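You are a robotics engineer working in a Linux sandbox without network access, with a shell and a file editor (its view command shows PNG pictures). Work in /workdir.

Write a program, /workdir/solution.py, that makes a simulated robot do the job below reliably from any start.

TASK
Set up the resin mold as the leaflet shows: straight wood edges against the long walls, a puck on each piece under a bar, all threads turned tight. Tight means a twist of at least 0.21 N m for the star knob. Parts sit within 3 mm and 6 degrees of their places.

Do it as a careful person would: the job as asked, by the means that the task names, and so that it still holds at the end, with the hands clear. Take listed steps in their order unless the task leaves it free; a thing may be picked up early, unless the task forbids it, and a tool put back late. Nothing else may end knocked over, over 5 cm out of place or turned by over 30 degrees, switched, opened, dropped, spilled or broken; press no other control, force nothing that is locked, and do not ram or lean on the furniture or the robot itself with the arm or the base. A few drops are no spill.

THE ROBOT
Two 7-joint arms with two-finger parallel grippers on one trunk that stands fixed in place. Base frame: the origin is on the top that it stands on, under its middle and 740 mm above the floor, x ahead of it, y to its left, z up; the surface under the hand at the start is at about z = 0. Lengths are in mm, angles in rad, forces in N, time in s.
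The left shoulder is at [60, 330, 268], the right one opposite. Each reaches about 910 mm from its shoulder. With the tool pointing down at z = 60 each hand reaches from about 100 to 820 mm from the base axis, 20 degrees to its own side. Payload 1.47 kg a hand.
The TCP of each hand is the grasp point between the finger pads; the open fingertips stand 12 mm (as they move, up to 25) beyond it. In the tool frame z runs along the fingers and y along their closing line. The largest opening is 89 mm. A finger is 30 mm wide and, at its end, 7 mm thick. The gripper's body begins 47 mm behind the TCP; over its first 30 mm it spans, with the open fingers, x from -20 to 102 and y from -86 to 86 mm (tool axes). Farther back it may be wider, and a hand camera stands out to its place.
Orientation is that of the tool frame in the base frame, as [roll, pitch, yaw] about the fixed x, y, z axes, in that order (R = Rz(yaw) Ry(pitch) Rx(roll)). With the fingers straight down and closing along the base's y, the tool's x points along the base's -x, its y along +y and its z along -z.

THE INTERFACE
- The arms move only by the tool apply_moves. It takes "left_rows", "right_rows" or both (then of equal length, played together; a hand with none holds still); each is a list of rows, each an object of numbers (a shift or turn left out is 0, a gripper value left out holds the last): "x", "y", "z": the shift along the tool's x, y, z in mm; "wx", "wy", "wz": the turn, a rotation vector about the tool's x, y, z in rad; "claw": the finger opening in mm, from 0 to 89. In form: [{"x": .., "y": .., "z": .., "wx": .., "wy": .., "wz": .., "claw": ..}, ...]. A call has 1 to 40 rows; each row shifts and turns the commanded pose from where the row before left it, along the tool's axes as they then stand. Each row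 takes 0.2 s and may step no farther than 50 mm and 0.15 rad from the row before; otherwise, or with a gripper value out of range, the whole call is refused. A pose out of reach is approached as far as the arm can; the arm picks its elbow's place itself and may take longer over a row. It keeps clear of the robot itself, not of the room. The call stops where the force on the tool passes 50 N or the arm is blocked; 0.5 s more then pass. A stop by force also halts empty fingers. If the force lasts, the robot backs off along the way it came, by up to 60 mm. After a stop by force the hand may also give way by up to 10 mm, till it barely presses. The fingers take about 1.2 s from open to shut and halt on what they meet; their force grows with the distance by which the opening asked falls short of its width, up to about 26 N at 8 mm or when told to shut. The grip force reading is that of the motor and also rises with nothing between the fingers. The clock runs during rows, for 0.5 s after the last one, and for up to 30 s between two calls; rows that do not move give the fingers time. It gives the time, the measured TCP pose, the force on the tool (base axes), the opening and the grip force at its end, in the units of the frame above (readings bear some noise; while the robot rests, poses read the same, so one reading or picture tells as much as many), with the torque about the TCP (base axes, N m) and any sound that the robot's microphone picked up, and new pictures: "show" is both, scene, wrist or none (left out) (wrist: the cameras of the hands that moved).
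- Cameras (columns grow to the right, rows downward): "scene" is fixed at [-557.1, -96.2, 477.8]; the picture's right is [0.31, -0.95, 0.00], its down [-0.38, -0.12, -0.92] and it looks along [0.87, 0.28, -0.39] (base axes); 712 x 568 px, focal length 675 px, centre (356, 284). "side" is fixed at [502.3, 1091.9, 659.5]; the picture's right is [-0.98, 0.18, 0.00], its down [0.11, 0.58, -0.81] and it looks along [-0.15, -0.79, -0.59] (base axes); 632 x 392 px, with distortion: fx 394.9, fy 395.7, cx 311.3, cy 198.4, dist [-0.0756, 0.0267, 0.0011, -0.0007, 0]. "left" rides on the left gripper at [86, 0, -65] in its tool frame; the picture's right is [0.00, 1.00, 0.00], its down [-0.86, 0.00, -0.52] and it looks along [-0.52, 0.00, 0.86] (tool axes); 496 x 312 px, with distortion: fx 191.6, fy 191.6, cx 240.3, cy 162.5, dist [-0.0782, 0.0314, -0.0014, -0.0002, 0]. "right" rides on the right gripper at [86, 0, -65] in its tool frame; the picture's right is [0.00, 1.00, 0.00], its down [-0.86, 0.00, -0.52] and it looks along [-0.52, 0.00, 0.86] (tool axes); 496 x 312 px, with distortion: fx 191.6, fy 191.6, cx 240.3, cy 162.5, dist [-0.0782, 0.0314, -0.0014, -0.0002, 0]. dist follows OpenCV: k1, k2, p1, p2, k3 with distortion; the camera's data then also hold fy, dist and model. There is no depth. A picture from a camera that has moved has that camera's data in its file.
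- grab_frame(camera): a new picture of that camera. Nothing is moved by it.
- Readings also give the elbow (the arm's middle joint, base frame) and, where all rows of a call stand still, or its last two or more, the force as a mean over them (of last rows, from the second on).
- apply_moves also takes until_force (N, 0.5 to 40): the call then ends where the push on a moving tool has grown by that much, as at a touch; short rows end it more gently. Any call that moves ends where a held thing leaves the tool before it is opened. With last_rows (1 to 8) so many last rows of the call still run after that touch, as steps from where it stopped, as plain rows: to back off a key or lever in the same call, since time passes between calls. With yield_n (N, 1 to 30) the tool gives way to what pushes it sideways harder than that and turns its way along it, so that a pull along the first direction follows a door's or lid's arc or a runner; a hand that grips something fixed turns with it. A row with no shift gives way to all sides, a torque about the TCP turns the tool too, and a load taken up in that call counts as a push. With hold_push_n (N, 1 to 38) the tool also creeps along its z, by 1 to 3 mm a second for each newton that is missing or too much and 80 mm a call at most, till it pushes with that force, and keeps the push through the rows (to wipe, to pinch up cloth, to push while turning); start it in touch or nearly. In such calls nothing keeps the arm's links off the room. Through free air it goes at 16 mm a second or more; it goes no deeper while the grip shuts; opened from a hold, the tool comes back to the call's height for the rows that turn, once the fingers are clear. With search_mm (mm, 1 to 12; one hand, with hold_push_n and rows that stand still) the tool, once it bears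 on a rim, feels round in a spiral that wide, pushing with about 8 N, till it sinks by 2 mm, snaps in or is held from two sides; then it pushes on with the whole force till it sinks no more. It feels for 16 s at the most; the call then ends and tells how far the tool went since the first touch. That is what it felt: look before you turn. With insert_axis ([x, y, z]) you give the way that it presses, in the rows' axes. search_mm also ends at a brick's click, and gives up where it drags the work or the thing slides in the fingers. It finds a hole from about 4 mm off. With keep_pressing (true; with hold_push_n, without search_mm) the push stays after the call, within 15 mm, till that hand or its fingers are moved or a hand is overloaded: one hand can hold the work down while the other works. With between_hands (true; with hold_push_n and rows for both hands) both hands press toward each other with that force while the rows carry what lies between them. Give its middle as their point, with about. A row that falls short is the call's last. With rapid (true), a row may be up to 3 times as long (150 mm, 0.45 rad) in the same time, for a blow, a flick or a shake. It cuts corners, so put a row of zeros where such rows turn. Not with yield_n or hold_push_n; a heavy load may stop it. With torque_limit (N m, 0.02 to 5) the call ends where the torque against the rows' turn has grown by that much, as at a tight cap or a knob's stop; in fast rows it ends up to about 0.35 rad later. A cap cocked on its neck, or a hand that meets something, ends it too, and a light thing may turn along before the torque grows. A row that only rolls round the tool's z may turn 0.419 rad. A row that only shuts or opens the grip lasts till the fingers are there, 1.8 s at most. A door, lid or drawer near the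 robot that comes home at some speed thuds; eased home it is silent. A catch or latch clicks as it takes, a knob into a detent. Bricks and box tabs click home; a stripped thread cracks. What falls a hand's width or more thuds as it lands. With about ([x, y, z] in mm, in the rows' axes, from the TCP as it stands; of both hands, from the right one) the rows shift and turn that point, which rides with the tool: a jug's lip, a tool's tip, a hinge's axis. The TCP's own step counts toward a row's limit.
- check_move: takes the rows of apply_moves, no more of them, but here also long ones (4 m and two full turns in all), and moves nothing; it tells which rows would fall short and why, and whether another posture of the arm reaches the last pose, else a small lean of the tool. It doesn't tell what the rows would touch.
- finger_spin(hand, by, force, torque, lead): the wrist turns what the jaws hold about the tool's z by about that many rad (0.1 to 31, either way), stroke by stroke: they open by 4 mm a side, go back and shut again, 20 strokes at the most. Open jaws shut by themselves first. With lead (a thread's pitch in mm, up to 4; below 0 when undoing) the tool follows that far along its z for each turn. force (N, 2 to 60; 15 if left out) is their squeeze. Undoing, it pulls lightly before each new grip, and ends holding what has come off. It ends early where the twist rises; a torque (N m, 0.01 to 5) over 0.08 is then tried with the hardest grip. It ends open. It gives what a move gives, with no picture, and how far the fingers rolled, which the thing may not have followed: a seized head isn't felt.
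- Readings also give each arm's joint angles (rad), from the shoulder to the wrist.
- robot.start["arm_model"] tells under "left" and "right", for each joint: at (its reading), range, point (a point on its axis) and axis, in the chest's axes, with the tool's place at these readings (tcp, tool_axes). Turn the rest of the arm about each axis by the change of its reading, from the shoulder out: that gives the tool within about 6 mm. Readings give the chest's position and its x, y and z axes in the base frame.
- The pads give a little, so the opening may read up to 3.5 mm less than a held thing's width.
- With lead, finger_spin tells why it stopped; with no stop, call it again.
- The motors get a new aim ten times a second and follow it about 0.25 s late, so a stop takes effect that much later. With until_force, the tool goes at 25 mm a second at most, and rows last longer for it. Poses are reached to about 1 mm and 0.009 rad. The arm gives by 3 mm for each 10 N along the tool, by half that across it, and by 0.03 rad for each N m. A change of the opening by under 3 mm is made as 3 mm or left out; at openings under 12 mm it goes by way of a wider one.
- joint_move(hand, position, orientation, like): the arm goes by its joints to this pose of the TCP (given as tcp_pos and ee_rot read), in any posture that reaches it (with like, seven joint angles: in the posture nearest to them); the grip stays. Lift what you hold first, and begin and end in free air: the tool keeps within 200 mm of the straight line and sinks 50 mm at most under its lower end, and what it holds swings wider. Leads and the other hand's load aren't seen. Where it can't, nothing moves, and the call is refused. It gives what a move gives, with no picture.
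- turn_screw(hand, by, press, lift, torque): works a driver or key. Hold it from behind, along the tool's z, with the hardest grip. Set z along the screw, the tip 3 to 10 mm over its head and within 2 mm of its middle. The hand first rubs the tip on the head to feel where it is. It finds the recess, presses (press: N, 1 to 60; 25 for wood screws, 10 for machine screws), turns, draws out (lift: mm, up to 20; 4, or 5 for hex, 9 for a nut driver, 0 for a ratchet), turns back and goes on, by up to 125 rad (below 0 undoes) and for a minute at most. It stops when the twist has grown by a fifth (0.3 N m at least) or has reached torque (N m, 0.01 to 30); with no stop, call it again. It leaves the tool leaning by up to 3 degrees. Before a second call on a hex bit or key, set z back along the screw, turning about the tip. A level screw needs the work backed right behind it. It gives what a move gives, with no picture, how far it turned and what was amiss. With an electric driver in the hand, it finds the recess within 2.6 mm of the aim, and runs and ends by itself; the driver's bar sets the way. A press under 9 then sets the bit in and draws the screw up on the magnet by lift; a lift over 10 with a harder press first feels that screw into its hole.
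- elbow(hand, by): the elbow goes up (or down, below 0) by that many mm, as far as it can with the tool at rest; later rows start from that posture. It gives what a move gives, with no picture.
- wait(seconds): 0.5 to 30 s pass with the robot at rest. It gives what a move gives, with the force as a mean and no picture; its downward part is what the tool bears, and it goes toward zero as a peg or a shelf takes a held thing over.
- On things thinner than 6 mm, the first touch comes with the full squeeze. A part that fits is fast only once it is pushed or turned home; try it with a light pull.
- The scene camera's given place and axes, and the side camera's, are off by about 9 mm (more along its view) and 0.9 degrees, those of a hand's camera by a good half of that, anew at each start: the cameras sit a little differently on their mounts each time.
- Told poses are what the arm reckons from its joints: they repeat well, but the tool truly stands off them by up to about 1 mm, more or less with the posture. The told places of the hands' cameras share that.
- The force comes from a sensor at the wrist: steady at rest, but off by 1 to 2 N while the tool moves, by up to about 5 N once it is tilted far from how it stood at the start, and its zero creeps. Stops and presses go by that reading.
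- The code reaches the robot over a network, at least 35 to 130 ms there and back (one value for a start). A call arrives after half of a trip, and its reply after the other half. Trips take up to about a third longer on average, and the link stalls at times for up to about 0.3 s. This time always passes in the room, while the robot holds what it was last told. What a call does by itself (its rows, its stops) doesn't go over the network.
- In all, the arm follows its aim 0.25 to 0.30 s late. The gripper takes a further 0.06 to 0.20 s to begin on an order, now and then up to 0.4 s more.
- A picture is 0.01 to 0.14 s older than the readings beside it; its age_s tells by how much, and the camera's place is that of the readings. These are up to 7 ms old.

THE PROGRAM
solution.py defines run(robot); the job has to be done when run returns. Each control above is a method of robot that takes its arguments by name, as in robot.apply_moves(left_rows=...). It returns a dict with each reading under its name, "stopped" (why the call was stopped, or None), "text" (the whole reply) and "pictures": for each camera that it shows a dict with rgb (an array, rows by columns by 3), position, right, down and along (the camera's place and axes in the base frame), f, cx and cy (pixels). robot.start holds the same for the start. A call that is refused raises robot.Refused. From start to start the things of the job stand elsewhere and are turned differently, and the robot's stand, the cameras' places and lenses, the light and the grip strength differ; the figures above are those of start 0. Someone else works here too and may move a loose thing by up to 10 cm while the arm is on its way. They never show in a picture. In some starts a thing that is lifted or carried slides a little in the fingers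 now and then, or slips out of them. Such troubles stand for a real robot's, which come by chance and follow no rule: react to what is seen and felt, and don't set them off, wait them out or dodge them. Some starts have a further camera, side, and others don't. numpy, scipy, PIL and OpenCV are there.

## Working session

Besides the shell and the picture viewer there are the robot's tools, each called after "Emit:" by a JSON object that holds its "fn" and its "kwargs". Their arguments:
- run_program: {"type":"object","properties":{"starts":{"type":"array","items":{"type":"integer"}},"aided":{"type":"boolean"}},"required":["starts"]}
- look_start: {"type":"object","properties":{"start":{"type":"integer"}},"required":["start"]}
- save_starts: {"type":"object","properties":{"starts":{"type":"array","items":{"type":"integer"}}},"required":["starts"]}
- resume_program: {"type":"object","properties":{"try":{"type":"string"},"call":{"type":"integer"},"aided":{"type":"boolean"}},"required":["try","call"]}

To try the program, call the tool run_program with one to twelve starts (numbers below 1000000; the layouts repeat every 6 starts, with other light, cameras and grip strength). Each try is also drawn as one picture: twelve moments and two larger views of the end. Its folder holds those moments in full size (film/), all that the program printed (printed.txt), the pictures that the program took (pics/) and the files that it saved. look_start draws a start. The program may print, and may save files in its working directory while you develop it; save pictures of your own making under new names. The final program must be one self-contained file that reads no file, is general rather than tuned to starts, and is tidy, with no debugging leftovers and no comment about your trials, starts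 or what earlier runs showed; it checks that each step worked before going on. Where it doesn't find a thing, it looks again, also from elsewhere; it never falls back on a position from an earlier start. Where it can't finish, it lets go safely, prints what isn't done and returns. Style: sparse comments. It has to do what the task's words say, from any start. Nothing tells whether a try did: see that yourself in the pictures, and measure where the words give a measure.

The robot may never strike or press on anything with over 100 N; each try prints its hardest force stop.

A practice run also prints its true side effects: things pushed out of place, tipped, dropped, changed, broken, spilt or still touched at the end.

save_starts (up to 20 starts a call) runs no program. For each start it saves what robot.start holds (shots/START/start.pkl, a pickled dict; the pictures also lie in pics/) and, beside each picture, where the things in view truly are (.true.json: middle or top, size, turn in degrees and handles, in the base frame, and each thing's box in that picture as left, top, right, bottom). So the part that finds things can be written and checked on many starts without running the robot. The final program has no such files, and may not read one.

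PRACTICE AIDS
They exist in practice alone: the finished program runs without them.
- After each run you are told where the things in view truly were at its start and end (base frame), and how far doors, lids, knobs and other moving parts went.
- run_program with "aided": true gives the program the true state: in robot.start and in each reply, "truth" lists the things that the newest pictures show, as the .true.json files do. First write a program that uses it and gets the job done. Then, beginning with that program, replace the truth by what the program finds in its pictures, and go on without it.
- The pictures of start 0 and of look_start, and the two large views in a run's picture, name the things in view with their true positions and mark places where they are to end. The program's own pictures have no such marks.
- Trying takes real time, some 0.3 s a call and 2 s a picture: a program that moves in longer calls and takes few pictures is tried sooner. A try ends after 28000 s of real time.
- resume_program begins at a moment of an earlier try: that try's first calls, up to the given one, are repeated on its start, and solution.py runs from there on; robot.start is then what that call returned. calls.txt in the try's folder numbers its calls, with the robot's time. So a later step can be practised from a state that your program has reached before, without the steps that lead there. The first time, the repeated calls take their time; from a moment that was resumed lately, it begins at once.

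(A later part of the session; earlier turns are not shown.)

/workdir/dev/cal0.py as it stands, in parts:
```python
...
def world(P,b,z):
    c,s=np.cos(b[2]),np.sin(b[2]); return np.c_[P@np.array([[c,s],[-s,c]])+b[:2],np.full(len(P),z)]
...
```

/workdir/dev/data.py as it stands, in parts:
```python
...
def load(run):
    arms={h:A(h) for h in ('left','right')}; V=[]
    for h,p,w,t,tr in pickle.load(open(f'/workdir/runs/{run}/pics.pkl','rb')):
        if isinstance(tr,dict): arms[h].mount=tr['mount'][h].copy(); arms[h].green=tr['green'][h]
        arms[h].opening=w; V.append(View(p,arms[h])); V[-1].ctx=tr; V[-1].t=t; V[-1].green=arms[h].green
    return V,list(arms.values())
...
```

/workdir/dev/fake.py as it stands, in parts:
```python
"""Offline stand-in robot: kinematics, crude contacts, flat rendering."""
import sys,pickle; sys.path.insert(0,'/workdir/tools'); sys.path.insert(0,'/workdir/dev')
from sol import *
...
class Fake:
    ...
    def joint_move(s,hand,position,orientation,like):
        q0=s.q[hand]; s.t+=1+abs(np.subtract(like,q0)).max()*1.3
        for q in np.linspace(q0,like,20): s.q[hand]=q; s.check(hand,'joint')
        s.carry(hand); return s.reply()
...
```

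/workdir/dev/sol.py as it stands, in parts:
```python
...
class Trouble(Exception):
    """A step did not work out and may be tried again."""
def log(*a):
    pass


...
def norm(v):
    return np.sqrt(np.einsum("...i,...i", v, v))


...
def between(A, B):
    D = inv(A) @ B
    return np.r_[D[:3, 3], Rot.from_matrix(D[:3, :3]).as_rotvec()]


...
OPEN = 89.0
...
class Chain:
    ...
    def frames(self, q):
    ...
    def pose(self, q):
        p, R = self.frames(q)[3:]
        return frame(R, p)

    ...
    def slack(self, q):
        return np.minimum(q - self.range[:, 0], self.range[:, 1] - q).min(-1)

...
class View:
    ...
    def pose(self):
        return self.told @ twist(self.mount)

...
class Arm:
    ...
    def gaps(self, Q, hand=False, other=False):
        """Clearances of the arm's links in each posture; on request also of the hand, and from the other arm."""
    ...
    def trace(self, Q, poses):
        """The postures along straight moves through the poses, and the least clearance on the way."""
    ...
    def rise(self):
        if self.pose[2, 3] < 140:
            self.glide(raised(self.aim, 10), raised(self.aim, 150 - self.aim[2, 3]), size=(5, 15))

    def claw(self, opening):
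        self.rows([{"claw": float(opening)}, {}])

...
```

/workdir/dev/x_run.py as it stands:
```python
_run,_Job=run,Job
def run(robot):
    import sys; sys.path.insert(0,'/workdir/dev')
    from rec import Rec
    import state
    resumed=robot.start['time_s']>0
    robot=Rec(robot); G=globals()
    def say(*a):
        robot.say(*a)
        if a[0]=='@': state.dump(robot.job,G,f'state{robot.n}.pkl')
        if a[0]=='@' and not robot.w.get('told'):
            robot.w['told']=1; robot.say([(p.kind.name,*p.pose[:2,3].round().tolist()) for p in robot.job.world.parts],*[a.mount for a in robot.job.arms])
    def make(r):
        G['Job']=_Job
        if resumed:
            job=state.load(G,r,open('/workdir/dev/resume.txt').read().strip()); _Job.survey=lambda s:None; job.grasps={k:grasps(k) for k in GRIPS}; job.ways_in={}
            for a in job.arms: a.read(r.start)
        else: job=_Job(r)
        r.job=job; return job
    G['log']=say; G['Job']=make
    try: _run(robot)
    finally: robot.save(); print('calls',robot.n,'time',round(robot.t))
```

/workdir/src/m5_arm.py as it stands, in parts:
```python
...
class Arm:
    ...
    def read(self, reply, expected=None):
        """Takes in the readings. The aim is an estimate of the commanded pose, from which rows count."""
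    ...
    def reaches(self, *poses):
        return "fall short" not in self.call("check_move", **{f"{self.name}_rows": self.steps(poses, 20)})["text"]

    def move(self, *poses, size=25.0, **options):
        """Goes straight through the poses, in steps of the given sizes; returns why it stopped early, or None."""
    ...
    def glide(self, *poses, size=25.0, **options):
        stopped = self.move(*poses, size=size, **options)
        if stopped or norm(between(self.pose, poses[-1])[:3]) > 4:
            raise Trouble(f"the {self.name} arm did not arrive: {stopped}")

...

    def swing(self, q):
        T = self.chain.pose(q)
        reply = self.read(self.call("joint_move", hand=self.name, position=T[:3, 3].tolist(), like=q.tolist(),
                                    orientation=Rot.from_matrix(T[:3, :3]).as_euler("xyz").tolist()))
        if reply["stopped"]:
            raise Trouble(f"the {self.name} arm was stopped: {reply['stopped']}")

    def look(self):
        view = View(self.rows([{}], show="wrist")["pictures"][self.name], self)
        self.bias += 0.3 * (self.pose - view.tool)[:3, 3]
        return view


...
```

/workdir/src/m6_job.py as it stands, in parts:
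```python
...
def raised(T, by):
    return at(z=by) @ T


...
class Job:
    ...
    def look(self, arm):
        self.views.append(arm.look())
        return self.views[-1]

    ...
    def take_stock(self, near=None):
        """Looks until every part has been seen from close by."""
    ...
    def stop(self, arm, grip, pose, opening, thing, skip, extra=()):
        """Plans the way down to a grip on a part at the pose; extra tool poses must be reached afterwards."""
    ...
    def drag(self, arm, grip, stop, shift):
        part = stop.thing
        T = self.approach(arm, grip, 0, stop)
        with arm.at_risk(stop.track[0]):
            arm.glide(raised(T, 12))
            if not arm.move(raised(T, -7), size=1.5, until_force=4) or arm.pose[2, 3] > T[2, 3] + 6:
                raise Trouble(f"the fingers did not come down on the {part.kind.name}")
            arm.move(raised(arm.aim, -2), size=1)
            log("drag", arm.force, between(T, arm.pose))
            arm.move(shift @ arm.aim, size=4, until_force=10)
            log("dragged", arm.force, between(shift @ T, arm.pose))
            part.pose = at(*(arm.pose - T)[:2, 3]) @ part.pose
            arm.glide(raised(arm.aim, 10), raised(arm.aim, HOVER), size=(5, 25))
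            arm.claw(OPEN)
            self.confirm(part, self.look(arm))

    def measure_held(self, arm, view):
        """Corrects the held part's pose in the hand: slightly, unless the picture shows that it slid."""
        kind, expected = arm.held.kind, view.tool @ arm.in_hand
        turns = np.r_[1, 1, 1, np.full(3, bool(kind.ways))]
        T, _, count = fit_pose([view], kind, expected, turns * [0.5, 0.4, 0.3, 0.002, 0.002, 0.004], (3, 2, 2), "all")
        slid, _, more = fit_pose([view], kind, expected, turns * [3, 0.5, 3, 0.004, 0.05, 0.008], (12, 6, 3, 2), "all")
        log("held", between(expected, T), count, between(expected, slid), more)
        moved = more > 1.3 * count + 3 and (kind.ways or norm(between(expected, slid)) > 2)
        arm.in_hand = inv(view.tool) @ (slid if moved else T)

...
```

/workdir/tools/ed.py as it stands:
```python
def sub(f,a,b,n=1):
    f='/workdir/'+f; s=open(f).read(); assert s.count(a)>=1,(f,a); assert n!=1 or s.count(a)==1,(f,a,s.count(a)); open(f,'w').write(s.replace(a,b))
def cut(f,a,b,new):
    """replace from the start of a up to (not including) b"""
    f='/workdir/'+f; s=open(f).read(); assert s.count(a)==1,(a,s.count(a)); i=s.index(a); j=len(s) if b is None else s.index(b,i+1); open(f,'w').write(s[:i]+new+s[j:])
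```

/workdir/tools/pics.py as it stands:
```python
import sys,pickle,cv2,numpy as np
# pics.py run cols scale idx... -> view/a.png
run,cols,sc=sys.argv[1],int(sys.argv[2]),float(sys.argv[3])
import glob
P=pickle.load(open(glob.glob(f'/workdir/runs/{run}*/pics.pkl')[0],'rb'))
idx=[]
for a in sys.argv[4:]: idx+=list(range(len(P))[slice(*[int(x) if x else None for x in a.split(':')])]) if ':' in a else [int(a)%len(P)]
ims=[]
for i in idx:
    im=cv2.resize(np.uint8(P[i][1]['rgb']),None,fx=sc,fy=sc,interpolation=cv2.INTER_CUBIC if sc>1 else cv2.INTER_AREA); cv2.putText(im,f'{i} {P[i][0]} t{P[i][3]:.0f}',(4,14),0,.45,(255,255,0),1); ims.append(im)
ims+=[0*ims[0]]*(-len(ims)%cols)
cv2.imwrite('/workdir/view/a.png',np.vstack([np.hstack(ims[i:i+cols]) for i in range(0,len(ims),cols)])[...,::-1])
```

Emit:
{"fn": "resume_program", "kwargs": {"try": "023_start60", "call": 193}}

```text
start 60: the program ran to its end; ended at 1601 s after 520 calls; force stops 0; side effects: none; picture: runs/024_start60/film.png
truly, at the start (base frame, mm): mold base middle [388.0, 201.0, 40.0], turned -129.0 degrees; long wall middle [524.0, 534.0, 20.0], turned -112.0 degrees; long wall middle [573.0, 452.0, 20.0], turned -135.0 degrees; cross wall middle [576.0, 360.0, 20.0], turned -60.0 degrees; cross wall middle [615.0, 318.0, 20.0], turned -57.0 degrees; cross wall middle [772.0, 396.0, 20.0], turned -14.0 degrees; walnut piece middle [139.0, 281.0, 12.0], turned -133.0 degrees; red puck middle [289.0, -127.0, 8.0], turned -123.0 degrees; walnut piece middle [80.0, 147.0, 12.0], turned -121.0 degrees; red puck middle [46.0, -141.0, 8.0], turned -111.0 degrees; maple piece middle [186.0, 60.0, 12.0], turned -142.0 degrees; red puck middle [228.0, -180.0, 8.0], turned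 -121.0 degrees; maple piece middle [89.0, -43.0, 12.0], turned -138.0 degrees; red puck middle [306.0, -202.0, 8.0], turned -142.0 degrees; clamp bar middle [237.0, -8.0, 5.0], turned -51.0 degrees; clamp bar middle [273.0, -42.0, 5.0], turned -45.0 degrees
truly, at the end (base frame, mm): mold base middle [387.0, 201.0, 40.0], turned -128.0 degrees; long wall middle [441.0, 159.0, 35.0], turned 52.0 degrees; long wall middle [333.0, 243.0, 35.0], turned -128.0 degrees; cross wall middle [457.0, 289.0, 35.0], turned -129.0 degrees; cross wall middle [388.0, 201.0, 35.0], turned -128.0 degrees; cross wall middle [317.0, 113.0, 35.0], turned -128.0 degrees; walnut piece middle [392.0, 268.0, 27.0], turned -128.0 degrees; red puck middle [320.0, 183.0, 47.0], turned 78.0 degrees; walnut piece middle [323.0, 179.0, 27.0], turned -128.0 degrees; red puck middle [453.0, 220.0, 47.0], turned 2.0 degrees; maple piece middle [451.0, 222.0, 27.0], turned 52.0 degrees; red puck middle [382.0, 132.0, 47.0], turned -68.0 degrees; maple piece middle [381.0, 133.0, 27.0], turned 52.0 degrees; red puck middle [390.0, 271.0, 47.0], turned 119.0 degrees; clamp bar middle [352.0, 158.0, 60.0], turned 52.0 degrees; clamp bar middle [421.0, 245.0, 60.0], turned 52.0 degrees
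Trying again: the walnut piece is not where it was
Trying again: joint_move was refused: it found no way there; nothing moved
Trying again: joint_move was refused: it found no way there; nothing moved
Trying again: joint_move was refused: it found no way there; nothing moved
Trying again: joint_move was refused: it found no way there; nothing moved
The mold is set up.
calls 520 time 1602
```

```bash
cd /workdir; grep -n -E "drag|trouble|misfit|pinch" runs/024_start60/log.txt | cut -c1-220; grep -n REFUSED runs/024_start60/trace.txt | cut -c1-300
```

```text
3:c0 p-1 drag plan 5.28 right [137.4 281.4] [-20.71 -77.27] [1 0.36 0.36 1.85 0.22 0.88 1.69]
4:c11 p0 drag [0 -1.3 4.1] [-0.3 0.0 -0.2|2 0 0]
5:c12 p0 dragged [-0.3 0.2 0.2] [-0.7 0.1 0.3|2 0 0]
6:c15 p1 trouble the walnut piece is not where it was
9:c26 p5 drag plan 5.67 right [138.3 280.3] [-20.71 -77.27] [0.23 0.45 1.21 2.1 -0.25 0.72 2.28]
10:c28 p5 trouble joint_move was refused: it found no way there; nothing moved
13:c39 p8 drag plan 6.64 right [137.3 280.8] [-20.71 -77.27] [1.08 0.02 0.38 2.34 0.23 0.52 2.54]
14:c42 p8 trouble joint_move was refused: it found no way there; nothing moved
17:c48 p10 drag plan 7.63 right [138.5 280.9] [-20.71 -77.27] [0.3 1.03 1.41 1.7 -0.77 1.22 2.05]
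18:c52 p10 trouble joint_move was refused: it found no way there; nothing moved
21:c65 p14 drag plan 7.78 right [137.4 280.8] [-20.71 -77.27] [1.04 0.49 0.33 1.63 0.15 1.13 1.22]
22:c75 p15 drag [-0.4 -1.3 4.3] [-0.1 -0.5 -0.6|1 -2 -0]
23:c76 p15 dragged [0.1 1.3 2.7] [-0.0 -1.2 -0.8|1 3 2]
38:c113 p22 pinch -0.20 [0 -0.6 0.9]
56:c144 p29 pinch 0.30 [-0.1 -0.7 0]
80:c197 p40 pinch 0.30 [-0.4 -0.4 -0.1]
98:c231 p48 trouble joint_move was refused: it found no way there; nothing moved
28:28 REFUSED joint_move {'hand': 'right', 'position': [149.56119594478892, 269.99423738303676, 155.40266808130323], 'like': [0.5510541982345323, 0.6488031448703, 0.9638034567406165, 1.7459369379734895, -0.3523436089263174, 0.8506709228724965, 2.323109243697479], 'orientation': [3.141592653589793, 0
42:42 REFUSED joint_move {'hand': 'right', 'position': [119.19395953856215, 239.5700740573313, 155.40266808130303], 'like': [1.1719547104240642, 0.2629425623415493, 0.2766970040003753, 2.033975828342481, 0.10530388227913658, 0.5858611335078849, 2.6105042016806723], 'orientation': [3.141592653589793,
52:52 REFUSED joint_move {'hand': 'right', 'position': [171.86105257353796, 308.2523772794749, 155.4026680813031], 'like': [0.6083853008364285, 1.1303365191091779, 1.2917436136948117, 1.2463885582530796, -0.782626455659398, 1.3551599991795777, 1.9399159663865553], 'orientation': [3.141592653589793, 
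231:231 REFUSED joint_move {'hand': 'right', 'position': [331.61374741376443, 174.15789807821113, 137.32667923807784], 'like': [0.7885836807286336, 0.4443453483620649, 0.13317049345682738, 1.7846298474033921, 0.563833334104765, 0.9889977307939831, -1.892016806722689], 'orientation': [3.1415926535897
```

View /workdir/runs/024_start60/film.png

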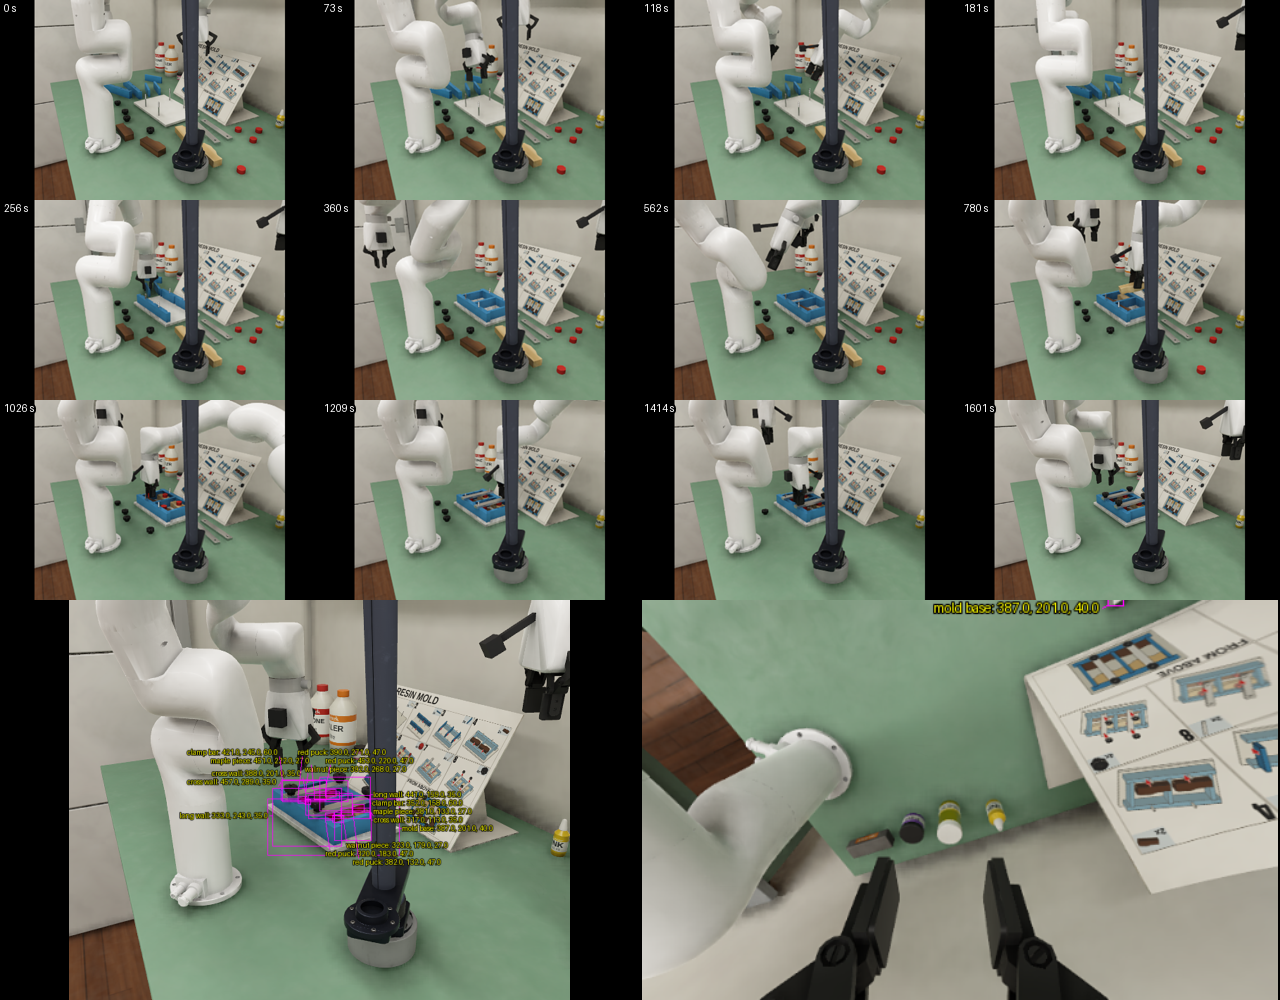

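```bash
cd /workdir; sed -n 5,15p runs/024_start60/trace.txt | cut -c1-260; echo; sed -n 26,29p runs/024_start60/trace.txt | cut -c1-330; echo; sed -n 70,79p runs/024_start60/trace.txt | cut -c1-260; echo;  sed -n 228,232p runs/024_start60/trace.txt | cut -c1-400; python tools/pics.py 024_start60 2 1.2 0 1 15 16
```

```text
5 t=444.2 apply_moves right {'right_rows': 1, 'show': 'wrist'} real=1.1 p=[170.6, 306.9, 154.8] F=[-0.3, -0.3, 0.3] T=[0.06, -0.06, -0.04] w=88.8 g=0.0 q=[1.1, 0.63, 0.28, 1.44, 0.14, 1.02, 1.75]
6 t=446.5 apply_moves right {'right_rows': 2} real=1.7 p=[170.6, 306.9, 155.9] F=[-0.3, -0.1, 0.4] T=[0.03, -0.05, -0.03] w=0.0 g=17.3 q=[1.1, 0.63, 0.28, 1.44, 0.14, 1.03, 1.75]
7 t=446.5 check_move right {'right_rows': 6} real=0.3
8 t=448.0 apply_moves right {'right_rows': 4} real=1.3 p=[170.7, 305.3, 86.6] F=[0.1, -0.1, 0.2] T=[0.04, 0.0, -0.02] w=0.0 g=17.5 q=[1.1, 0.71, 0.28, 1.51, 0.15, 0.87, 1.71]
9 t=448.8 apply_moves right {'right_rows': 1} real=0.7 p=[171.1, 305.3, 63.6] F=[0.1, -0.2, 0.3] T=[0.05, 0.02, -0.02] w=0.0 g=17.6 q=[1.1, 0.75, 0.28, 1.51, 0.14, 0.83, 1.69]
10 t=451.6 apply_moves right {'right_rows': 13, 'until_force': 4} real=2.7 p=[171.2, 305.3, 51.3] F=[-0.2, -0.3, 1.0] T=[-0.02, -0.06, -0.01] w=0.0 g=17.7 q=[1.11, 0.77, 0.27, 1.52, 0.14, 0.81, 1.69] STOP stopped in row 11 (right hand): the force on the tool c
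11 t=452.8 apply_moves right {'right_rows': 3} real=1.3 p=[170.9, 305.6, 51.2] F=[0.0, -1.3, 4.1] T=[-0.07, -0.06, 0.0] w=0.0 g=17.8 q=[1.11, 0.77, 0.27, 1.52, 0.14, 0.81, 1.69]
12 t=457.7 apply_moves right {'right_rows': 21, 'until_force': 10} real=4.3 p=[149.7, 228.5, 50.8] F=[-0.3, 0.2, 0.2] T=[0.0, -0.04, -0.01] w=0.0 g=17.6 q=[1.04, 0.54, 0.32, 1.92, 0.22, 0.64, 1.63]
13 t=459.5 apply_moves right {'right_rows': 6} real=1.9 p=[150.0, 228.1, 155.4] F=[0.1, 0.0, -0.2] T=[0.01, 0.02, -0.01] w=0.0 g=17.8 q=[1.02, 0.36, 0.33, 1.86, 0.23, 0.88, 1.68]
14 t=461.7 apply_moves right {'right_rows': 2} real=1.7 p=[150.0, 228.3, 155.9] F=[-0.2, 0.3, 0.4] T=[-0.02, -0.04, -0.01] w=88.3 g=0.1 q=[1.02, 0.36, 0.33, 1.85, 0.23, 0.89, 1.68]
15 t=462.5 apply_moves right {'right_rows': 1, 'show': 'wrist'} real=1.2 p=[150.0, 228.3, 155.9] F=[0.0, 0.0, 0.6] T=[0.0, -0.03, -0.02] w=88.3 g=0.1 q=[1.02, 0.36, 0.33, 1.85, 0.23, 0.89, 1.68]

26 t=493.6 apply_moves right {'right_rows': 1, 'show': 'wrist'} real=1.0 p=[298.5, 327.2, 191.4] F=[0.2, -0.3, -0.1] T=[0.07, 0.02, 0.01] w=88.3 g=0.0 q=[1.13, 0.52, 0.07, 1.61, 0.27, 0.56, -0.58]
27 t=500.9 joint_move left {} real=5.3 p=[-102.0, 606.1, 325.2] F=[0.0, -0.6, 0.4] T=[0.09, 0.01, 0.0] w=17.3 g=0.1 q=[-2.04, -0.55, -0.05, 2.26, -0.02, 1.42, 0.03] like=[-2.1, -0.54, 0.0, 2.26, 0.0, 1.42, 0.01]
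28 REFUSED joint_move {'hand': 'right', 'position': [149.56119594478892, 269.99423738303676, 155.40266808130323], 'like': [0.5510541982345323, 0.6488031448703, 0.9638034567406165, 1.7459369379734895, -0.3523436089263174, 0.8506709228724965, 2.323109243697479], 'orientation': [3.141592653589793, 0.30000000000000004, -0.7450150780
29 t=501.9 apply_moves right {'right_rows': 2} real=0.8 p=[298.6, 327.2, 191.4] F=[0.1, -0.3, 0.1] T=[0.05, 0.01, -0.01] w=88.3 g=0.1 q=[1.13, 0.52, 0.07, 1.61, 0.27, 0.56, -0.58]

70 t=583.5 apply_moves right {'right_rows': 2} real=1.8 p=[170.5, 310.3, 155.7] F=[-0.2, 0.0, 0.3] T=[0.03, -0.05, -0.02] w=0.0 g=21.2 q=[1.14, 0.8, 0.27, 1.11, 0.09, 1.33, 1.27]
71 t=583.5 check_move right {'right_rows': 6} real=0.1
72 t=585.0 apply_moves right {'right_rows': 4} real=1.5 p=[172.0, 309.4, 86.3] F=[-0.5, 0.2, 0.2] T=[-0.01, -0.08, -0.01] w=0.0 g=21.6 q=[1.13, 0.86, 0.27, 1.22, 0.09, 1.17, 1.24]
73 t=585.9 apply_moves right {'right_rows': 1} real=1.0 p=[171.6, 309.3, 62.3] F=[-0.4, 0.1, 0.1] T=[0.01, -0.05, -0.01] w=0.0 g=21.6 q=[1.14, 0.9, 0.27, 1.23, 0.09, 1.12, 1.23]
74 t=588.7 apply_moves right {'right_rows': 13, 'until_force': 4} real=3.0 p=[171.5, 309.8, 51.3] F=[-0.1, -0.3, 1.3] T=[-0.02, -0.01, -0.02] w=0.0 g=21.3 q=[1.14, 0.91, 0.26, 1.23, 0.09, 1.11, 1.22] STOP stopped in row 11 (right hand): the force on the tool c
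75 t=589.9 apply_moves right {'right_rows': 3} real=1.6 p=[171.5, 310.0, 51.3] F=[-0.4, -1.3, 4.3] T=[-0.06, -0.03, -0.02] w=0.0 g=22.3 q=[1.14, 0.91, 0.26, 1.23, 0.09, 1.1, 1.22]
76 t=594.7 apply_moves right {'right_rows': 21, 'until_force': 10} real=7.4 p=[150.9, 233.5, 51.5] F=[0.1, 1.3, 2.7] T=[0.08, -0.07, -0.02] w=0.0 g=22.1 q=[1.07, 0.64, 0.29, 1.72, 0.14, 0.9, 1.18]
77 t=596.5 apply_moves right {'right_rows': 6} real=2.1 p=[150.2, 232.6, 155.5] F=[0.0, 0.3, -0.1] T=[-0.01, 0.0, -0.01] w=0.0 g=21.7 q=[1.05, 0.48, 0.31, 1.64, 0.16, 1.13, 1.22]
78 t=598.7 apply_moves right {'right_rows': 2} real=1.9 p=[150.4, 232.9, 155.6] F=[0.0, 0.4, -0.2] T=[-0.04, 0.02, -0.01] w=88.8 g=0.0 q=[1.05, 0.48, 0.31, 1.64, 0.16, 1.13, 1.22]
79 t=599.5 apply_moves right {'right_rows': 1, 'show': 'wrist'} real=1.0 p=[150.4, 232.9, 155.6] F=[-0.1, 0.1, -0.1] T=[0.01, -0.01, -0.02] w=88.8 g=0.1 q=[1.05, 0.48, 0.31, 1.64, 0.16, 1.13, 1.22]

228 t=879.2 apply_moves right {'right_rows': 10, 'until_force': 6} real=2.2 p=[281.9, -116.6, 32.3] F=[-0.7, 0.7, 0.2] T=[-0.05, -0.07, 0.0] w=36.7 g=0.0 q=[0.81, 0.09, 0.2, 2.61, -0.66, 0.83, 2.61]
229 t=880.8 apply_moves right {'right_rows': 2} real=1.7 p=[281.8, -116.9, 32.2] F=[-0.8, 0.4, 0.7] T=[0.01, -0.06, 0.01] w=24.8 g=27.8 q=[0.81, 0.09, 0.2, 2.61, -0.66, 0.83, 2.61]
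230 t=882.9 apply_moves right {'right_rows': 7} real=2.6 p=[282.0, -116.0, 137.9] F=[-0.4, 0.5, 0.5] T=[0.01, -0.01, -0.02] w=24.8 g=28.1 q=[0.83, -0.21, 0.23, 2.56, -0.45, 1.11, 2.36]
231 REFUSED joint_move {'hand': 'right', 'position': [331.61374741376443, 174.15789807821113, 137.32667923807784], 'like': [0.7885836807286336, 0.4443453483620649, 0.13317049345682738, 1.7846298474033921, 0.563833334104765, 0.9889977307939831, -1.892016806722689], 'orientation': [3.1415926535897927, -0.5199999999999998, 2.4679225064782018]} it found no way there; nothing moved
232 t=884.4 apply_moves right {'right_rows': 4} real=1.7 p=[282.1, -116.0, 149.9] F=[-0.5, 0.4, -0.1] T=[-0.03, -0.05, -0.03] w=24.8 g=27.4 q=[0.83, -0.24, 0.23, 2.55, -0.43, 1.14, 2.34]
```

View /workdir/view/a.png

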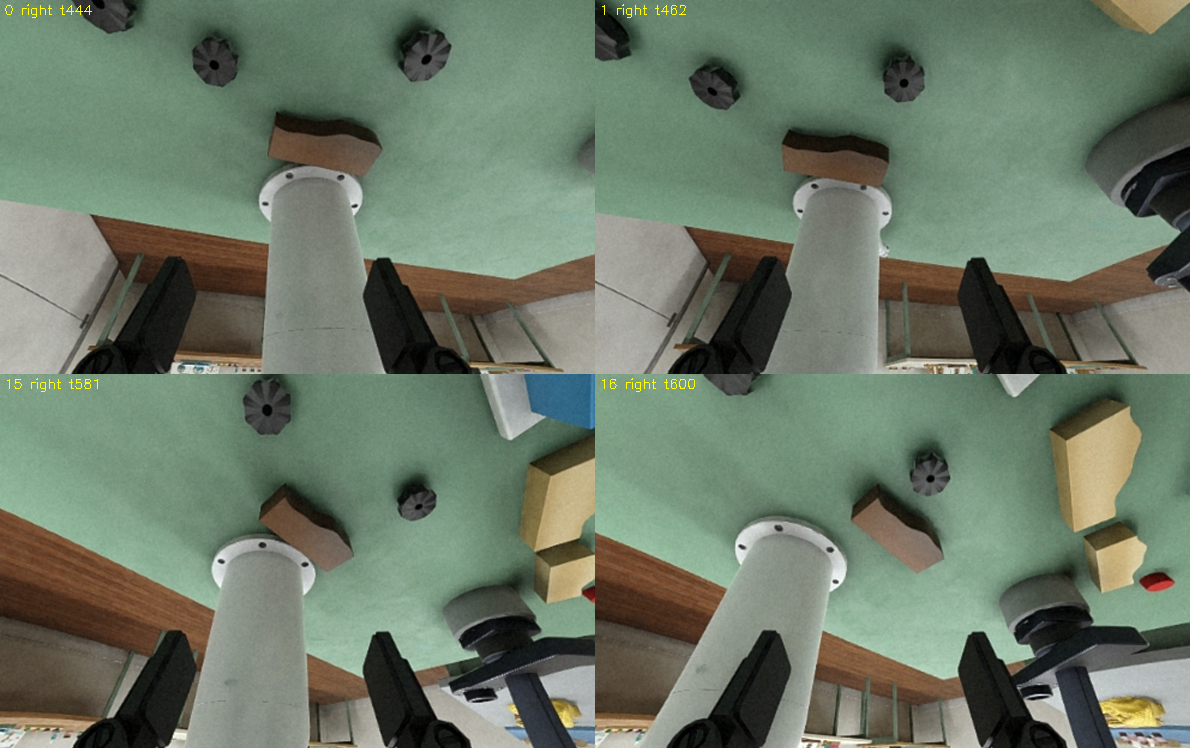

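```bash
cd /workdir; cat dev/t_plan.py; grep -h -c REFUSED runs/02[134]*/trace.txt; grep -h REFUSED runs/02[134]*/trace.txt | sed 's/.*\]}//' | sort | uniq -c; sed -n 231,245p runs/024_start60/trace.txt | cut -c1-230 | grep -v apply_moves
```

```text
from data import *
import sol,state,time
job=state.load(vars(sol),None,'/workdir/runs/'+sys.argv[1]); job.grasps={k:grasps(k) for k in GRIPS}
for kind,slots in STEPS:
    slots=job.open_slots(slots)
    if slots: break
parts=[p for p in job.world.parts if p.kind is kind and not p.done]; job.ways_in={}
print(kind.name,[p.pose[:2,3] for p in parts],len(job.grasps[kind]))
for f in (job.direct_plan,job.fetch_plan,job.drag_plan):
    t=time.time(); p=f(kind,parts,slots); print(f.__name__,round(time.time()-t,1),p and (p[0],p[1].name,getattr(p[2],'pose',p[2])[:3],p[3].pose[:2,3],p[3].cost,getattr(p[4],'pose',p[4])[:2,3]))
0
0
0
0
0
0
1
0
4
      5  it found no way there; nothing moved
231 REFUSED joint_move {'hand': 'right', 'position': [331.61374741376443, 174.15789807821113, 137.32667923807784], 'like': [0.7885836807286336, 0.4443453483620649, 0.13317049345682738, 1.7846298474033921, 0.563833334104765, 0.9889
233 t=885.3 joint_move right {} real=1.2 p=[281.9, -117.4, 137.1] F=[-0.3, 0.5, 0.3] T=[-0.01, -0.01, -0.03] w=24.8 g=27.7 q=[0.83, -0.22, 0.23, 2.57, -0.45, 1.1, 2.36] like=[0.89, -0.22, 0.17, 2.57, -0.46, 1.11, 2.37]
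235 t=886.1 check_move right {'right_rows': 6} real=0.2
245 t=905.3 joint_move right {} real=2.4 p=[362.2, 186.3, 241.3] F=[-0.3, 0.2, 0.5] T=[-0.02, 0.0, -0.04] w=88.8 g=0.1 q=[0.83, 0.17, 0.29, 1.96, -0.53, 0.66, 0.95] like=[0.88, 0.16, 0.23, 1.96, -0.51, 0.66, 0.93]
```

```bash
cd /workdir; grep -B1 REFUSED runs/023_start60/trace.txt | cut -c1-420; for n in 42 52; do grep -B3 "^$n REFUSED" runs/024_start60/trace.txt | cut -c1-380; done
cat > dev/an_ref.py <<'E'
from data import *
import sol,state,re,glob,ast
# clearances by my model along refused and accepted joint moves
job=state.load(vars(sol),None,'/workdir/runs/023_start60/state193.pkl')
A={a.name:a for a in job.arms}
rows=[]
for f in sorted(glob.glob('/workdir/runs/02[1345]*/trace.txt')):
    q={}; w={}
    for l in open(f):
        m=re.search(r'joint_move (left|right)|apply_moves (left|right)|finger_spin (left|right)|\'hand\': \'(left|right)',l)
        if not m: continue
        h=[g for g in m.groups() if g][0]
        like=re.search(r"like'?[=:] ?(\[[^\]]*\])",l); now=re.search(r" q=(\[[^\]]*\])",l)
        if 'joint_move' in l and len(q)==2:
            goal=np.array(ast.literal_eval((now or like).group(1)))
            for k in q: A[k].q=q[k]; A[k].opening=w[k]; A[k].held=None
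            a=A[h]; Q=np.linspace(q[h],goal,25)
            G=a.gaps(Q,True,True)
            p=a.chain.frames(Q)[3]
            rows.append(('REF' in l,f.split('/')[3],l.split()[0],h,G.min(0)[2:].round(),G[-1,2:].round(),round(norm(p-np.linspace(p[0],p[-1],25)).max()),round(min(p[0,2],p[-1,2])-p[:,2].min()),abs(goal-q[h]).max().round(2),a.chain.slack(Q).min().round(2)))
        if now: q[h]=np.array(ast.literal_eval(now.group(1))); w[h]=float(re.search(r' w=([\d.-]+)',l).group(1))
print(len(rows))
for r in rows:
    if r[0]: print(r)
ok=[r for r in rows if not r[0]]
for j,n in enumerate(('body','self1','self2','other')):
    print(n,[(r[1],r[2],r[4][j]) for r in sorted(ok,key=lambda r:r[4][j])[:6]])
print('dev',sorted(r[6] for r in ok)[-8:],'sink',sorted(r[7] for r in ok)[-8:],'maxj',sorted(float(r[8]) for r in ok)[-12:])
E
cd dev; python an_ref.py
```

```text
48 t=165.6 joint_move left {} real=4.8 p=[253.1, -52.2, 136.0] F=[0.0, -0.3, 0.2] T=[0.06, 0.02, 0.0] w=88.8 g=0.2 q=[0.88, -0.02, 0.24, 2.35, -0.03, 0.79, 0.08] like=[0.96, -0.02, 0.15, 2.35, -0.03, 0.79, 0.08]
49 REFUSED joint_move {'hand': 'left', 'position': [275.012636906492, -175.04834817236664, 191.4360281899211], 'like': [0.9804100918663265, 0.10204363833826255, 0.2681904227286846, 2.1645578285121667, -0.659916895861481, 0.5898874766527926, 1.2214285714285713], 'orientation': [3.141592653589793, -0.5, -0.5235987755982987]} it found no way there; nothing moved
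39 t=517.9 apply_moves right {'right_rows': 1, 'show': 'wrist'} real=1.6 p=[157.6, 242.4, 275.3] F=[0.1, 0.3, 0.1] T=[-0.02, 0.01, 0.01] w=88.3 g=0.1 q=[0.81, 0.12, 0.51, 1.93, 0.41, 0.79, -1.03]
40 t=523.9 joint_move left {} real=4.6 p=[354.8, 205.2, 325.0] F=[0.0, -0.5, 0.0] T=[0.07, 0.01, -0.01] w=17.3 g=0.1 q=[0.4, -0.54, 0.0, 2.26, 0.0, 1.42, 0.04] like=[0.4, -0.54, 0.0, 2.26, 0.0, 1.42, 0.03]
41 t=527.4 joint_move right {} real=2.8 p=[200.0, 209.8, 191.8] F=[0.0, -0.1, 0.2] T=[0.03, -0.01, -0.02] w=88.3 g=0.0 q=[0.89, 0.18, 0.39, 2.02, 0.21, 0.71, 1.32] like=[0.81, 0.19, 0.46, 2.02, 0.19, 0.71, 1.33]
42 REFUSED joint_move {'hand': 'right', 'position': [119.19395953856215, 239.5700740573313, 155.40266808130303], 'like': [1.1719547104240642, 0.2629425623415493, 0.2766970040003753, 2.033975828342481, 0.10530388227913658, 0.5858611335078849, 2.6105042016806723], 'orientation': [3.141592653589793, 0.2999999999999998, -1.2605140303375189]} it found no way there; nothing moved
49 t=541.9 joint_move left {} real=5.6 p=[130.9, 637.3, 301.4] F=[-0.1, -1.2, -0.1] T=[0.18, -0.01, -0.03] w=17.3 g=0.0 q=[-1.36, -0.48, 0.07, 2.27, -0.07, 1.45, 0.0] like=[-1.41, -0.49, 0.12, 2.27, -0.05, 1.44, -0.02]
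50 t=544.3 joint_move left {} real=2.0 p=[-214.5, 494.5, 324.9] F=[-0.1, -0.7, 0.2] T=[0.1, 0.0, -0.01] w=17.3 g=0.0 q=[-2.6, -0.54, 0.0, 2.26, 0.0, 1.42, 0.03] like=[-2.6, -0.54, 0.0, 2.26, 0.0, 1.42, 0.04]
51 t=545.8 joint_move right {} real=1.2 p=[342.3, 247.8, 152.0] F=[0.1, -0.2, -0.1] T=[0.06, 0.04, -0.02] w=88.3 g=0.2 q=[0.62, 0.72, 0.67, 1.41, -0.38, 1.1, 1.24] like=[0.62, 0.71, 0.66, 1.41, -0.38, 1.09, 1.23]
52 REFUSED joint_move {'hand': 'right', 'position': [171.86105257353796, 308.2523772794749, 155.4026680813031], 'like': [0.6083853008364285, 1.1303365191091779, 1.2917436136948117, 1.2463885582530796, -0.782626455659398, 1.3551599991795777, 1.9399159663865553], 'orientation': [3.141592653589793, 0.2999999999999998, -0.21859515309194966]} it found no way there; nothing moved
1010
(True, '023_start60', '49', 'left', array([117., 247., 229.,  26.]), array([117., 271., 229.,  26.]), 12, 0, np.float64(1.14), np.float64(0.81))
(True, '024_start60', '28', 'right', array([ 19., 311., 226.,   6.]), array([ 19., 311., 226.,   6.]), 38, 19, np.float64(2.9), np.float64(0.73))
(True, '024_start60', '42', 'right', array([ 18., 303., 227.,  12.]), array([ 18., 306., 232.,  12.]), 2, 0, np.float64(1.29), np.float64(0.44))
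(True, '024_start60', '52', 'right', array([ 26., 340., 202.,  17.]), array([ 26., 343., 202.,  17.]), 25, 14, np.float64(0.7), np.float64(0.93))
(True, '024_start60', '231', 'right', array([195., 195., 216., 146.]), array([196., 329., 220., 148.]), 27, 7, np.float64(4.25), np.float64(0.6))
body [('021_start59', '380', np.float64(11.0)), ('021_start59', '306', np.float64(13.0)), ('021_start59', '344', np.float64(13.0)), ('021_start59', '371', np.float64(16.0)), ('021_start56', '166', np.float64(20.0)), ('024_start60', '68', np.float64(20.0))]
self1 [('021_start54', '211', np.float64(35.0)), ('021_start59', '176', np.float64(50.0)), ('024_start60', '292', np.float64(52.0)), ('024_start60', '293', np.float64(52.0)), ('021_start56', '36', np.float64(59.0)), ('021_start56', '38', np.float64(59.0))]
self2 [('023_start60', '5', np.float64(166.0)), ('023_start60', '6', np.float64(166.0)), ('021_start55', '4', np.float64(172.0)), ('021_start55', '305', np.float64(174.0)), ('021_start55', '306', np.float64(174.0)), ('021_start57', '4', np.float64(175.0))]
other [('021_start59', '47', np.float64(11.0)), ('021_start59', '49', np.float64(11.0)), ('023_start61', '47', np.float64(12.0)), ('023_start61', '49', np.float64(12.0)), ('024_start60', '38', np.float64(12.0)), ('024_start60', '40', np.float64(13.0))]
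dev [134, 134, 134, 134, 136, 138, 138, 148] sink [23, 23, 26, 26, 27, 28, 29, 30] maxj [4.77, 4.77, 4.77, 4.77, 4.77, 4.8, 4.82, 4.83, 4.87, 4.87, 4.89, 4.91]
```

```bash
cd /workdir; cat tools/ed.py; cat > /tmp/e.py <<'E'
import sys; sys.path.insert(0,'/workdir/tools')
from ed import *
cut('src/m5_arm.py','    def swing(self, q):','    def look(self):','''    def swing(self, q, splits=2):
        """A joint move. Close to the robot itself those are refused; there the hand goes in short straight moves."""
        T = self.chain.pose(q)
        try:
            reply = self.robot.joint_move(hand=self.name, position=T[:3, 3].tolist(), like=q.tolist(),
                                          orientation=Rot.from_matrix(T[:3, :3]).as_euler("xyz").tolist())
        except self.robot.Refused as error:
            if splits:
                self.swing((self.q + q) / 2, splits - 1)
                self.swing(q, splits - 1)
            elif self.trace(self.q[None], [self.aim, T])[1][0] > 8 and self.reaches(T):
                self.glide(T)
            else:
                raise Trouble(f"the {self.name} arm cannot go on: {error}") from error
            return
        if self.read(reply)["stopped"]:
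            raise Trouble(f"the {self.name} arm was stopped: {reply['stopped']}")

''')
sub('src/m6_job.py','''            arm.move(raised(arm.aim, -2), size=1)
            log("drag", arm.force, between(T, arm.pose))
            arm.move(shift @ arm.aim, size=4, until_force=10)
''','''            arm.move(arm.aim, arm.aim, arm.aim, shift @ arm.aim, size=3, hold_push_n=8)
''')
E
python /tmp/e.py; echo /workdir/runs/023_start60/state193.pkl > dev/resume.txt
cat > dev/x_one.py <<'E'
_adv=Job.advance
def advance(self,kind,slots,n=[0]):
    n[0]+=1
    if n[0]>int(open('/workdir/dev/limit.txt').read()): raise KeyboardInterrupt
    return _adv(self,kind,slots)
Job.advance=advance
_run0=run
def run(robot):
    try: _run0(robot)
    except KeyboardInterrupt: pass
E
echo 2 > dev/limit.txt; python tools/build.py dev/x_one.py dev/x_run.py; cat tools/build.py
```

```text
def sub(f,a,b,n=1):
    f='/workdir/'+f; s=open(f).read(); assert s.count(a)>=1,(f,a); assert n!=1 or s.count(a)==1,(f,a,s.count(a)); open(f,'w').write(s.replace(a,b))
def cut(f,a,b,new):
    """replace from the start of a up to (not including) b"""
    f='/workdir/'+f; s=open(f).read(); assert s.count(a)==1,(a,s.count(a)); i=s.index(a); j=len(s) if b is None else s.index(b,i+1); open(f,'w').write(s[:i]+new+s[j:])
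1737 lines
import glob,sys
# build.py [extra files appended]; writes solution.py and dev/sol.py (library without extras)
src=''.join(open(f).read() for f in sorted(glob.glob('/workdir/src/m*.py')))
open('/workdir/dev/sol.py','w').write(src)
open('/workdir/solution.py','w').write(src+''.join('\n\n'+open(f).read() for f in sys.argv[1:]))
print(src.count('\n'),'lines')
```

Emit:
{"fn": "resume_program", "kwargs": {"try": "023_start60", "call": 193}}

```text
start 60: the program ran to its end; ended at 535 s after 45 calls; force stops 0; side effects: none; picture: runs/025_start60/film.png
truly, at the start (base frame, mm): mold base middle [388.0, 201.0, 40.0], turned -129.0 degrees; long wall middle [524.0, 534.0, 20.0], turned -112.0 degrees; long wall middle [573.0, 452.0, 20.0], turned -135.0 degrees; cross wall middle [576.0, 360.0, 20.0], turned -60.0 degrees; cross wall middle [615.0, 318.0, 20.0], turned -57.0 degrees; cross wall middle [772.0, 396.0, 20.0], turned -14.0 degrees; walnut piece middle [139.0, 281.0, 12.0], turned -133.0 degrees; red puck middle [289.0, -127.0, 8.0], turned -123.0 degrees; walnut piece middle [80.0, 147.0, 12.0], turned -121.0 degrees; red puck middle [46.0, -141.0, 8.0], turned -111.0 degrees; maple piece middle [186.0, 60.0, 12.0], turned -142.0 degrees; red puck middle [228.0, -180.0, 8.0], turned -121.0 degrees; maple piece middle [89.0, -43.0, 12.0], turned -138.0 degrees; red puck middle [306.0, -202.0, 8.0], turned -142.0 degrees; clamp bar middle [237.0, -8.0, 5.0], turned -51.0 degrees; clamp bar middle [273.0, -42.0, 5.0], turned -45.0 degrees
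truly, at the end (base frame, mm): mold base middle [388.0, 201.0, 40.0], turned -129.0 degrees; long wall middle [441.0, 158.0, 35.0], turned 52.0 degrees; long wall middle [336.0, 243.0, 35.0], turned -129.0 degrees; cross wall middle [458.0, 288.0, 35.0], turned -129.0 degrees; cross wall middle [389.0, 200.0, 35.0], turned -129.0 degrees; cross wall middle [319.0, 112.0, 35.0], turned -129.0 degrees; walnut piece middle [409.0, 257.0, 27.0], turned -129.0 degrees; red puck middle [289.0, -127.0, 8.0], turned -123.0 degrees; walnut piece middle [324.0, 180.0, 27.0], turned -129.0 degrees; red puck middle [46.0, -141.0, 8.0], turned -111.0 degrees; maple piece middle [186.0, 60.0, 12.0], turned -142.0 degrees; red puck middle [228.0, -180.0, 8.0], turned -121.0 degrees; maple piece middle [89.0, -43.0, 12.0], turned -138.0 degrees; red puck middle [306.0, -202.0, 8.0], turned -142.0 degrees; clamp bar middle [237.0, -8.0, 5.0], turned -51.0 degrees; clamp bar middle [273.0, -42.0, 5.0], turned -45.0 degrees
Trying again: the right arm did not arrive: None
calls 45 time 535
```

```bash
cd /workdir; head -8 runs/025_start60/log.txt | cut -c1-200; sed -n 9,16p runs/025_start60/trace.txt | cut -c1-420
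```

```text
c0 p-1 @
c0 p-1 [('star knob', 377.0, 439.0), ('star knob', 298.0, 360.0), ('star knob', 240.0, 324.0), ('long wall', 441.0, 157.0), ('long wall', 336.0, 242.0), ('cross wall', 388.0, 199.0), ('cross wall', 45
c0 p-1 drag plan 5.28 right [137.4 281.4] [-20.71 -77.27] [1 0.36 0.36 1.85 0.22 0.88 1.69]
c11 p0 dragged [1.3 2.8 7.6] [-0.1 -4.1 5.6|14 -6 3]
c12 p0 trouble the right arm did not arrive: None
c19 p2 mold 1.58 [46, 47] [-0.6 -1.9 0.0|0 0 0]
c23 p4 @
c23 p4 walnut piece right [106 222] -> [407 257] slot 1.50 3.20 2.90 [1.16 0.45 0.37 2.13 -0.72 0.46 1.22] [1.1 0.69 -0.06 1.67 -0.01 0.53 0.17]
9 t=449.6 apply_moves right {'right_rows': 1} real=0.7 p=[171.6, 305.2, 63.0] F=[0.1, -0.5, 0.3] T=[0.08, 0.01, -0.03] w=0.0 g=20.1 q=[1.1, 0.75, 0.28, 1.52, 0.14, 0.83, 1.71]
10 t=452.4 apply_moves right {'right_rows': 13, 'until_force': 4} real=2.5 p=[170.5, 305.7, 51.5] F=[-0.2, -0.6, 1.6] T=[0.02, -0.06, -0.01] w=0.0 g=19.9 q=[1.1, 0.77, 0.28, 1.51, 0.14, 0.81, 1.7] STOP stopped in row 11 (right hand): the force on the tool changed by as much as was asked; the commanded pose now lies on the row's line, as far along as the tool got
11 t=459.0 apply_moves right {'right_rows': 30, 'hold_push_n': 8} real=8.3 p=[150.7, 232.6, 45.6] F=[1.3, 2.8, 7.6] T=[0.13, 0.06, -0.05] w=0.0 g=20.7 q=[1.03, 0.56, 0.33, 1.92, 0.21, 0.62, 1.63]
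12 t=461.1 apply_moves right {'right_rows': 7} real=2.1 p=[148.0, 229.7, 145.2] F=[-0.4, 0.0, 0.6] T=[0.01, -0.08, -0.02] w=0.0 g=20.0 q=[1.02, 0.37, 0.34, 1.87, 0.22, 0.85, 1.68]
13 t=462.3 apply_moves right {'right_rows': 2} real=0.9 p=[148.5, 229.6, 145.0] F=[-0.4, 0.0, 0.3] T=[0.02, -0.07, -0.03] w=4.1 g=0.0 q=[1.01, 0.37, 0.34, 1.87, 0.22, 0.85, 1.68]
14 t=464.6 apply_moves right {'right_rows': 2} real=1.7 p=[148.5, 229.6, 144.9] F=[-0.4, -0.2, 0.4] T=[0.05, -0.07, -0.04] w=88.8 g=0.1 q=[1.01, 0.37, 0.34, 1.87, 0.22, 0.85, 1.68]
15 t=465.4 apply_moves right {'right_rows': 1, 'show': 'wrist'} real=1.0 p=[148.5, 229.6, 144.9] F=[-0.1, 0.1, 0.4] T=[0.0, -0.03, -0.02] w=88.8 g=0.0 q=[1.01, 0.37, 0.34, 1.87, 0.22, 0.85, 1.68]
16 t=480.5 joint_move right {} real=11.0 p=[242.6, -191.1, 325.5] F=[0.1, 0.3, 0.2] T=[-0.03, 0.02, -0.02] w=88.8 g=0.1 q=[0.62, -0.87, 0.02, 2.45, 0.02, 1.56, 1.48] like=[0.65, -0.87, 0.0, 2.45, 0.0, 1.56, 1.5]
```

```bash
cd /workdir; cat > /tmp/e.py <<'E'
import sys; sys.path.insert(0,'/workdir/tools')
from ed import *
cut('src/m6_job.py','''            log("dragged"''','''    def measure_held''','''            log("dragged", arm.force, between(shift @ T, arm.pose))
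            arm.move(raised(arm.aim, 15), size=5)
            arm.rise()
            arm.claw(OPEN)
        part.sure, self.views = False, []
        self.look(arm)
        self.take_stock((shift @ part.pose)[:2, 3])
        if any(norm(between(p.pose, part.pose)[:3]) < 10 for p in self.world.parts if p.kind is part.kind):
            arm.shunned.append(stop.track[0])

''')
E
python /tmp/e.py; echo /workdir/runs/023_start61/state353.pkl > dev/resume.txt; echo 2 > dev/limit.txt; python tools/build.py dev/x_one.py dev/x_run.py
```

```text
1741 lines
```

Emit:
{"fn": "resume_program", "kwargs": {"try": "023_start61", "call": 353}}

```text
start 61: the program ran to its end; ended at 757 s after 33 calls; force stops 0; side effects: none; picture: runs/026_start61/film.png
truly, at the start (base frame, mm): mold base middle [384.0, 144.0, 40.0], turned -139.0 degrees; long wall middle [470.0, 461.0, 20.0], turned -103.0 degrees; long wall middle [576.0, 396.0, 20.0], turned -131.0 degrees; cross wall middle [567.0, 288.0, 20.0], turned -31.0 degrees; cross wall middle [611.0, 233.0, 20.0], turned -38.0 degrees; cross wall middle [765.0, 348.0, 20.0], turned -21.0 degrees; walnut piece middle [92.0, 153.0, 12.0], turned -150.0 degrees; red puck middle [253.0, -223.0, 8.0], turned -141.0 degrees; walnut piece middle [143.0, 53.0, 12.0], turned -167.0 degrees; red puck middle [114.0, -189.0, 8.0], turned -150.0 degrees; maple piece middle [200.0, -10.0, 12.0], turned -134.0 degrees; red puck middle [328.0, -230.0, 8.0], turned -121.0 degrees; maple piece middle [69.0, -112.0, 12.0], turned -131.0 degrees; red puck middle [136.0, -280.0, 8.0], turned -151.0 degrees; clamp bar middle [227.0, -69.0, 5.0], turned -45.0 degrees; clamp bar middle [262.0, -118.0, 5.0], turned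 -47.0 degrees
truly, at the end (base frame, mm): mold base middle [384.0, 144.0, 40.0], turned -139.0 degrees; long wall middle [339.0, 195.0, 35.0], turned -139.0 degrees; long wall middle [429.0, 93.0, 35.0], turned 42.0 degrees; cross wall middle [384.0, 143.0, 35.0], turned -139.0 degrees; cross wall middle [300.0, 69.0, 35.0], turned -139.0 degrees; cross wall middle [467.0, 219.0, 35.0], turned -139.0 degrees; walnut piece middle [317.0, 135.0, 27.0], turned -139.0 degrees; red puck middle [452.0, 151.0, 47.0], turned -129.0 degrees; walnut piece middle [401.0, 209.0, 27.0], turned -139.0 degrees; red puck middle [369.0, 77.0, 47.0], turned -139.0 degrees; maple piece middle [365.0, 78.0, 27.0], turned 42.0 degrees; red puck middle [316.0, 138.0, 47.0], turned -80.0 degrees; maple piece middle [449.0, 152.0, 27.0], turned 42.0 degrees; red puck middle [148.0, -271.0, 13.0], turned 150.0 degrees; clamp bar middle [227.0, -69.0, 5.0], turned -45.0 degrees; clamp bar middle [262.0, -118.0, 5.0], turned -47.0 degrees
Trying again: the puck was not gripped
calls 33 time 756
```

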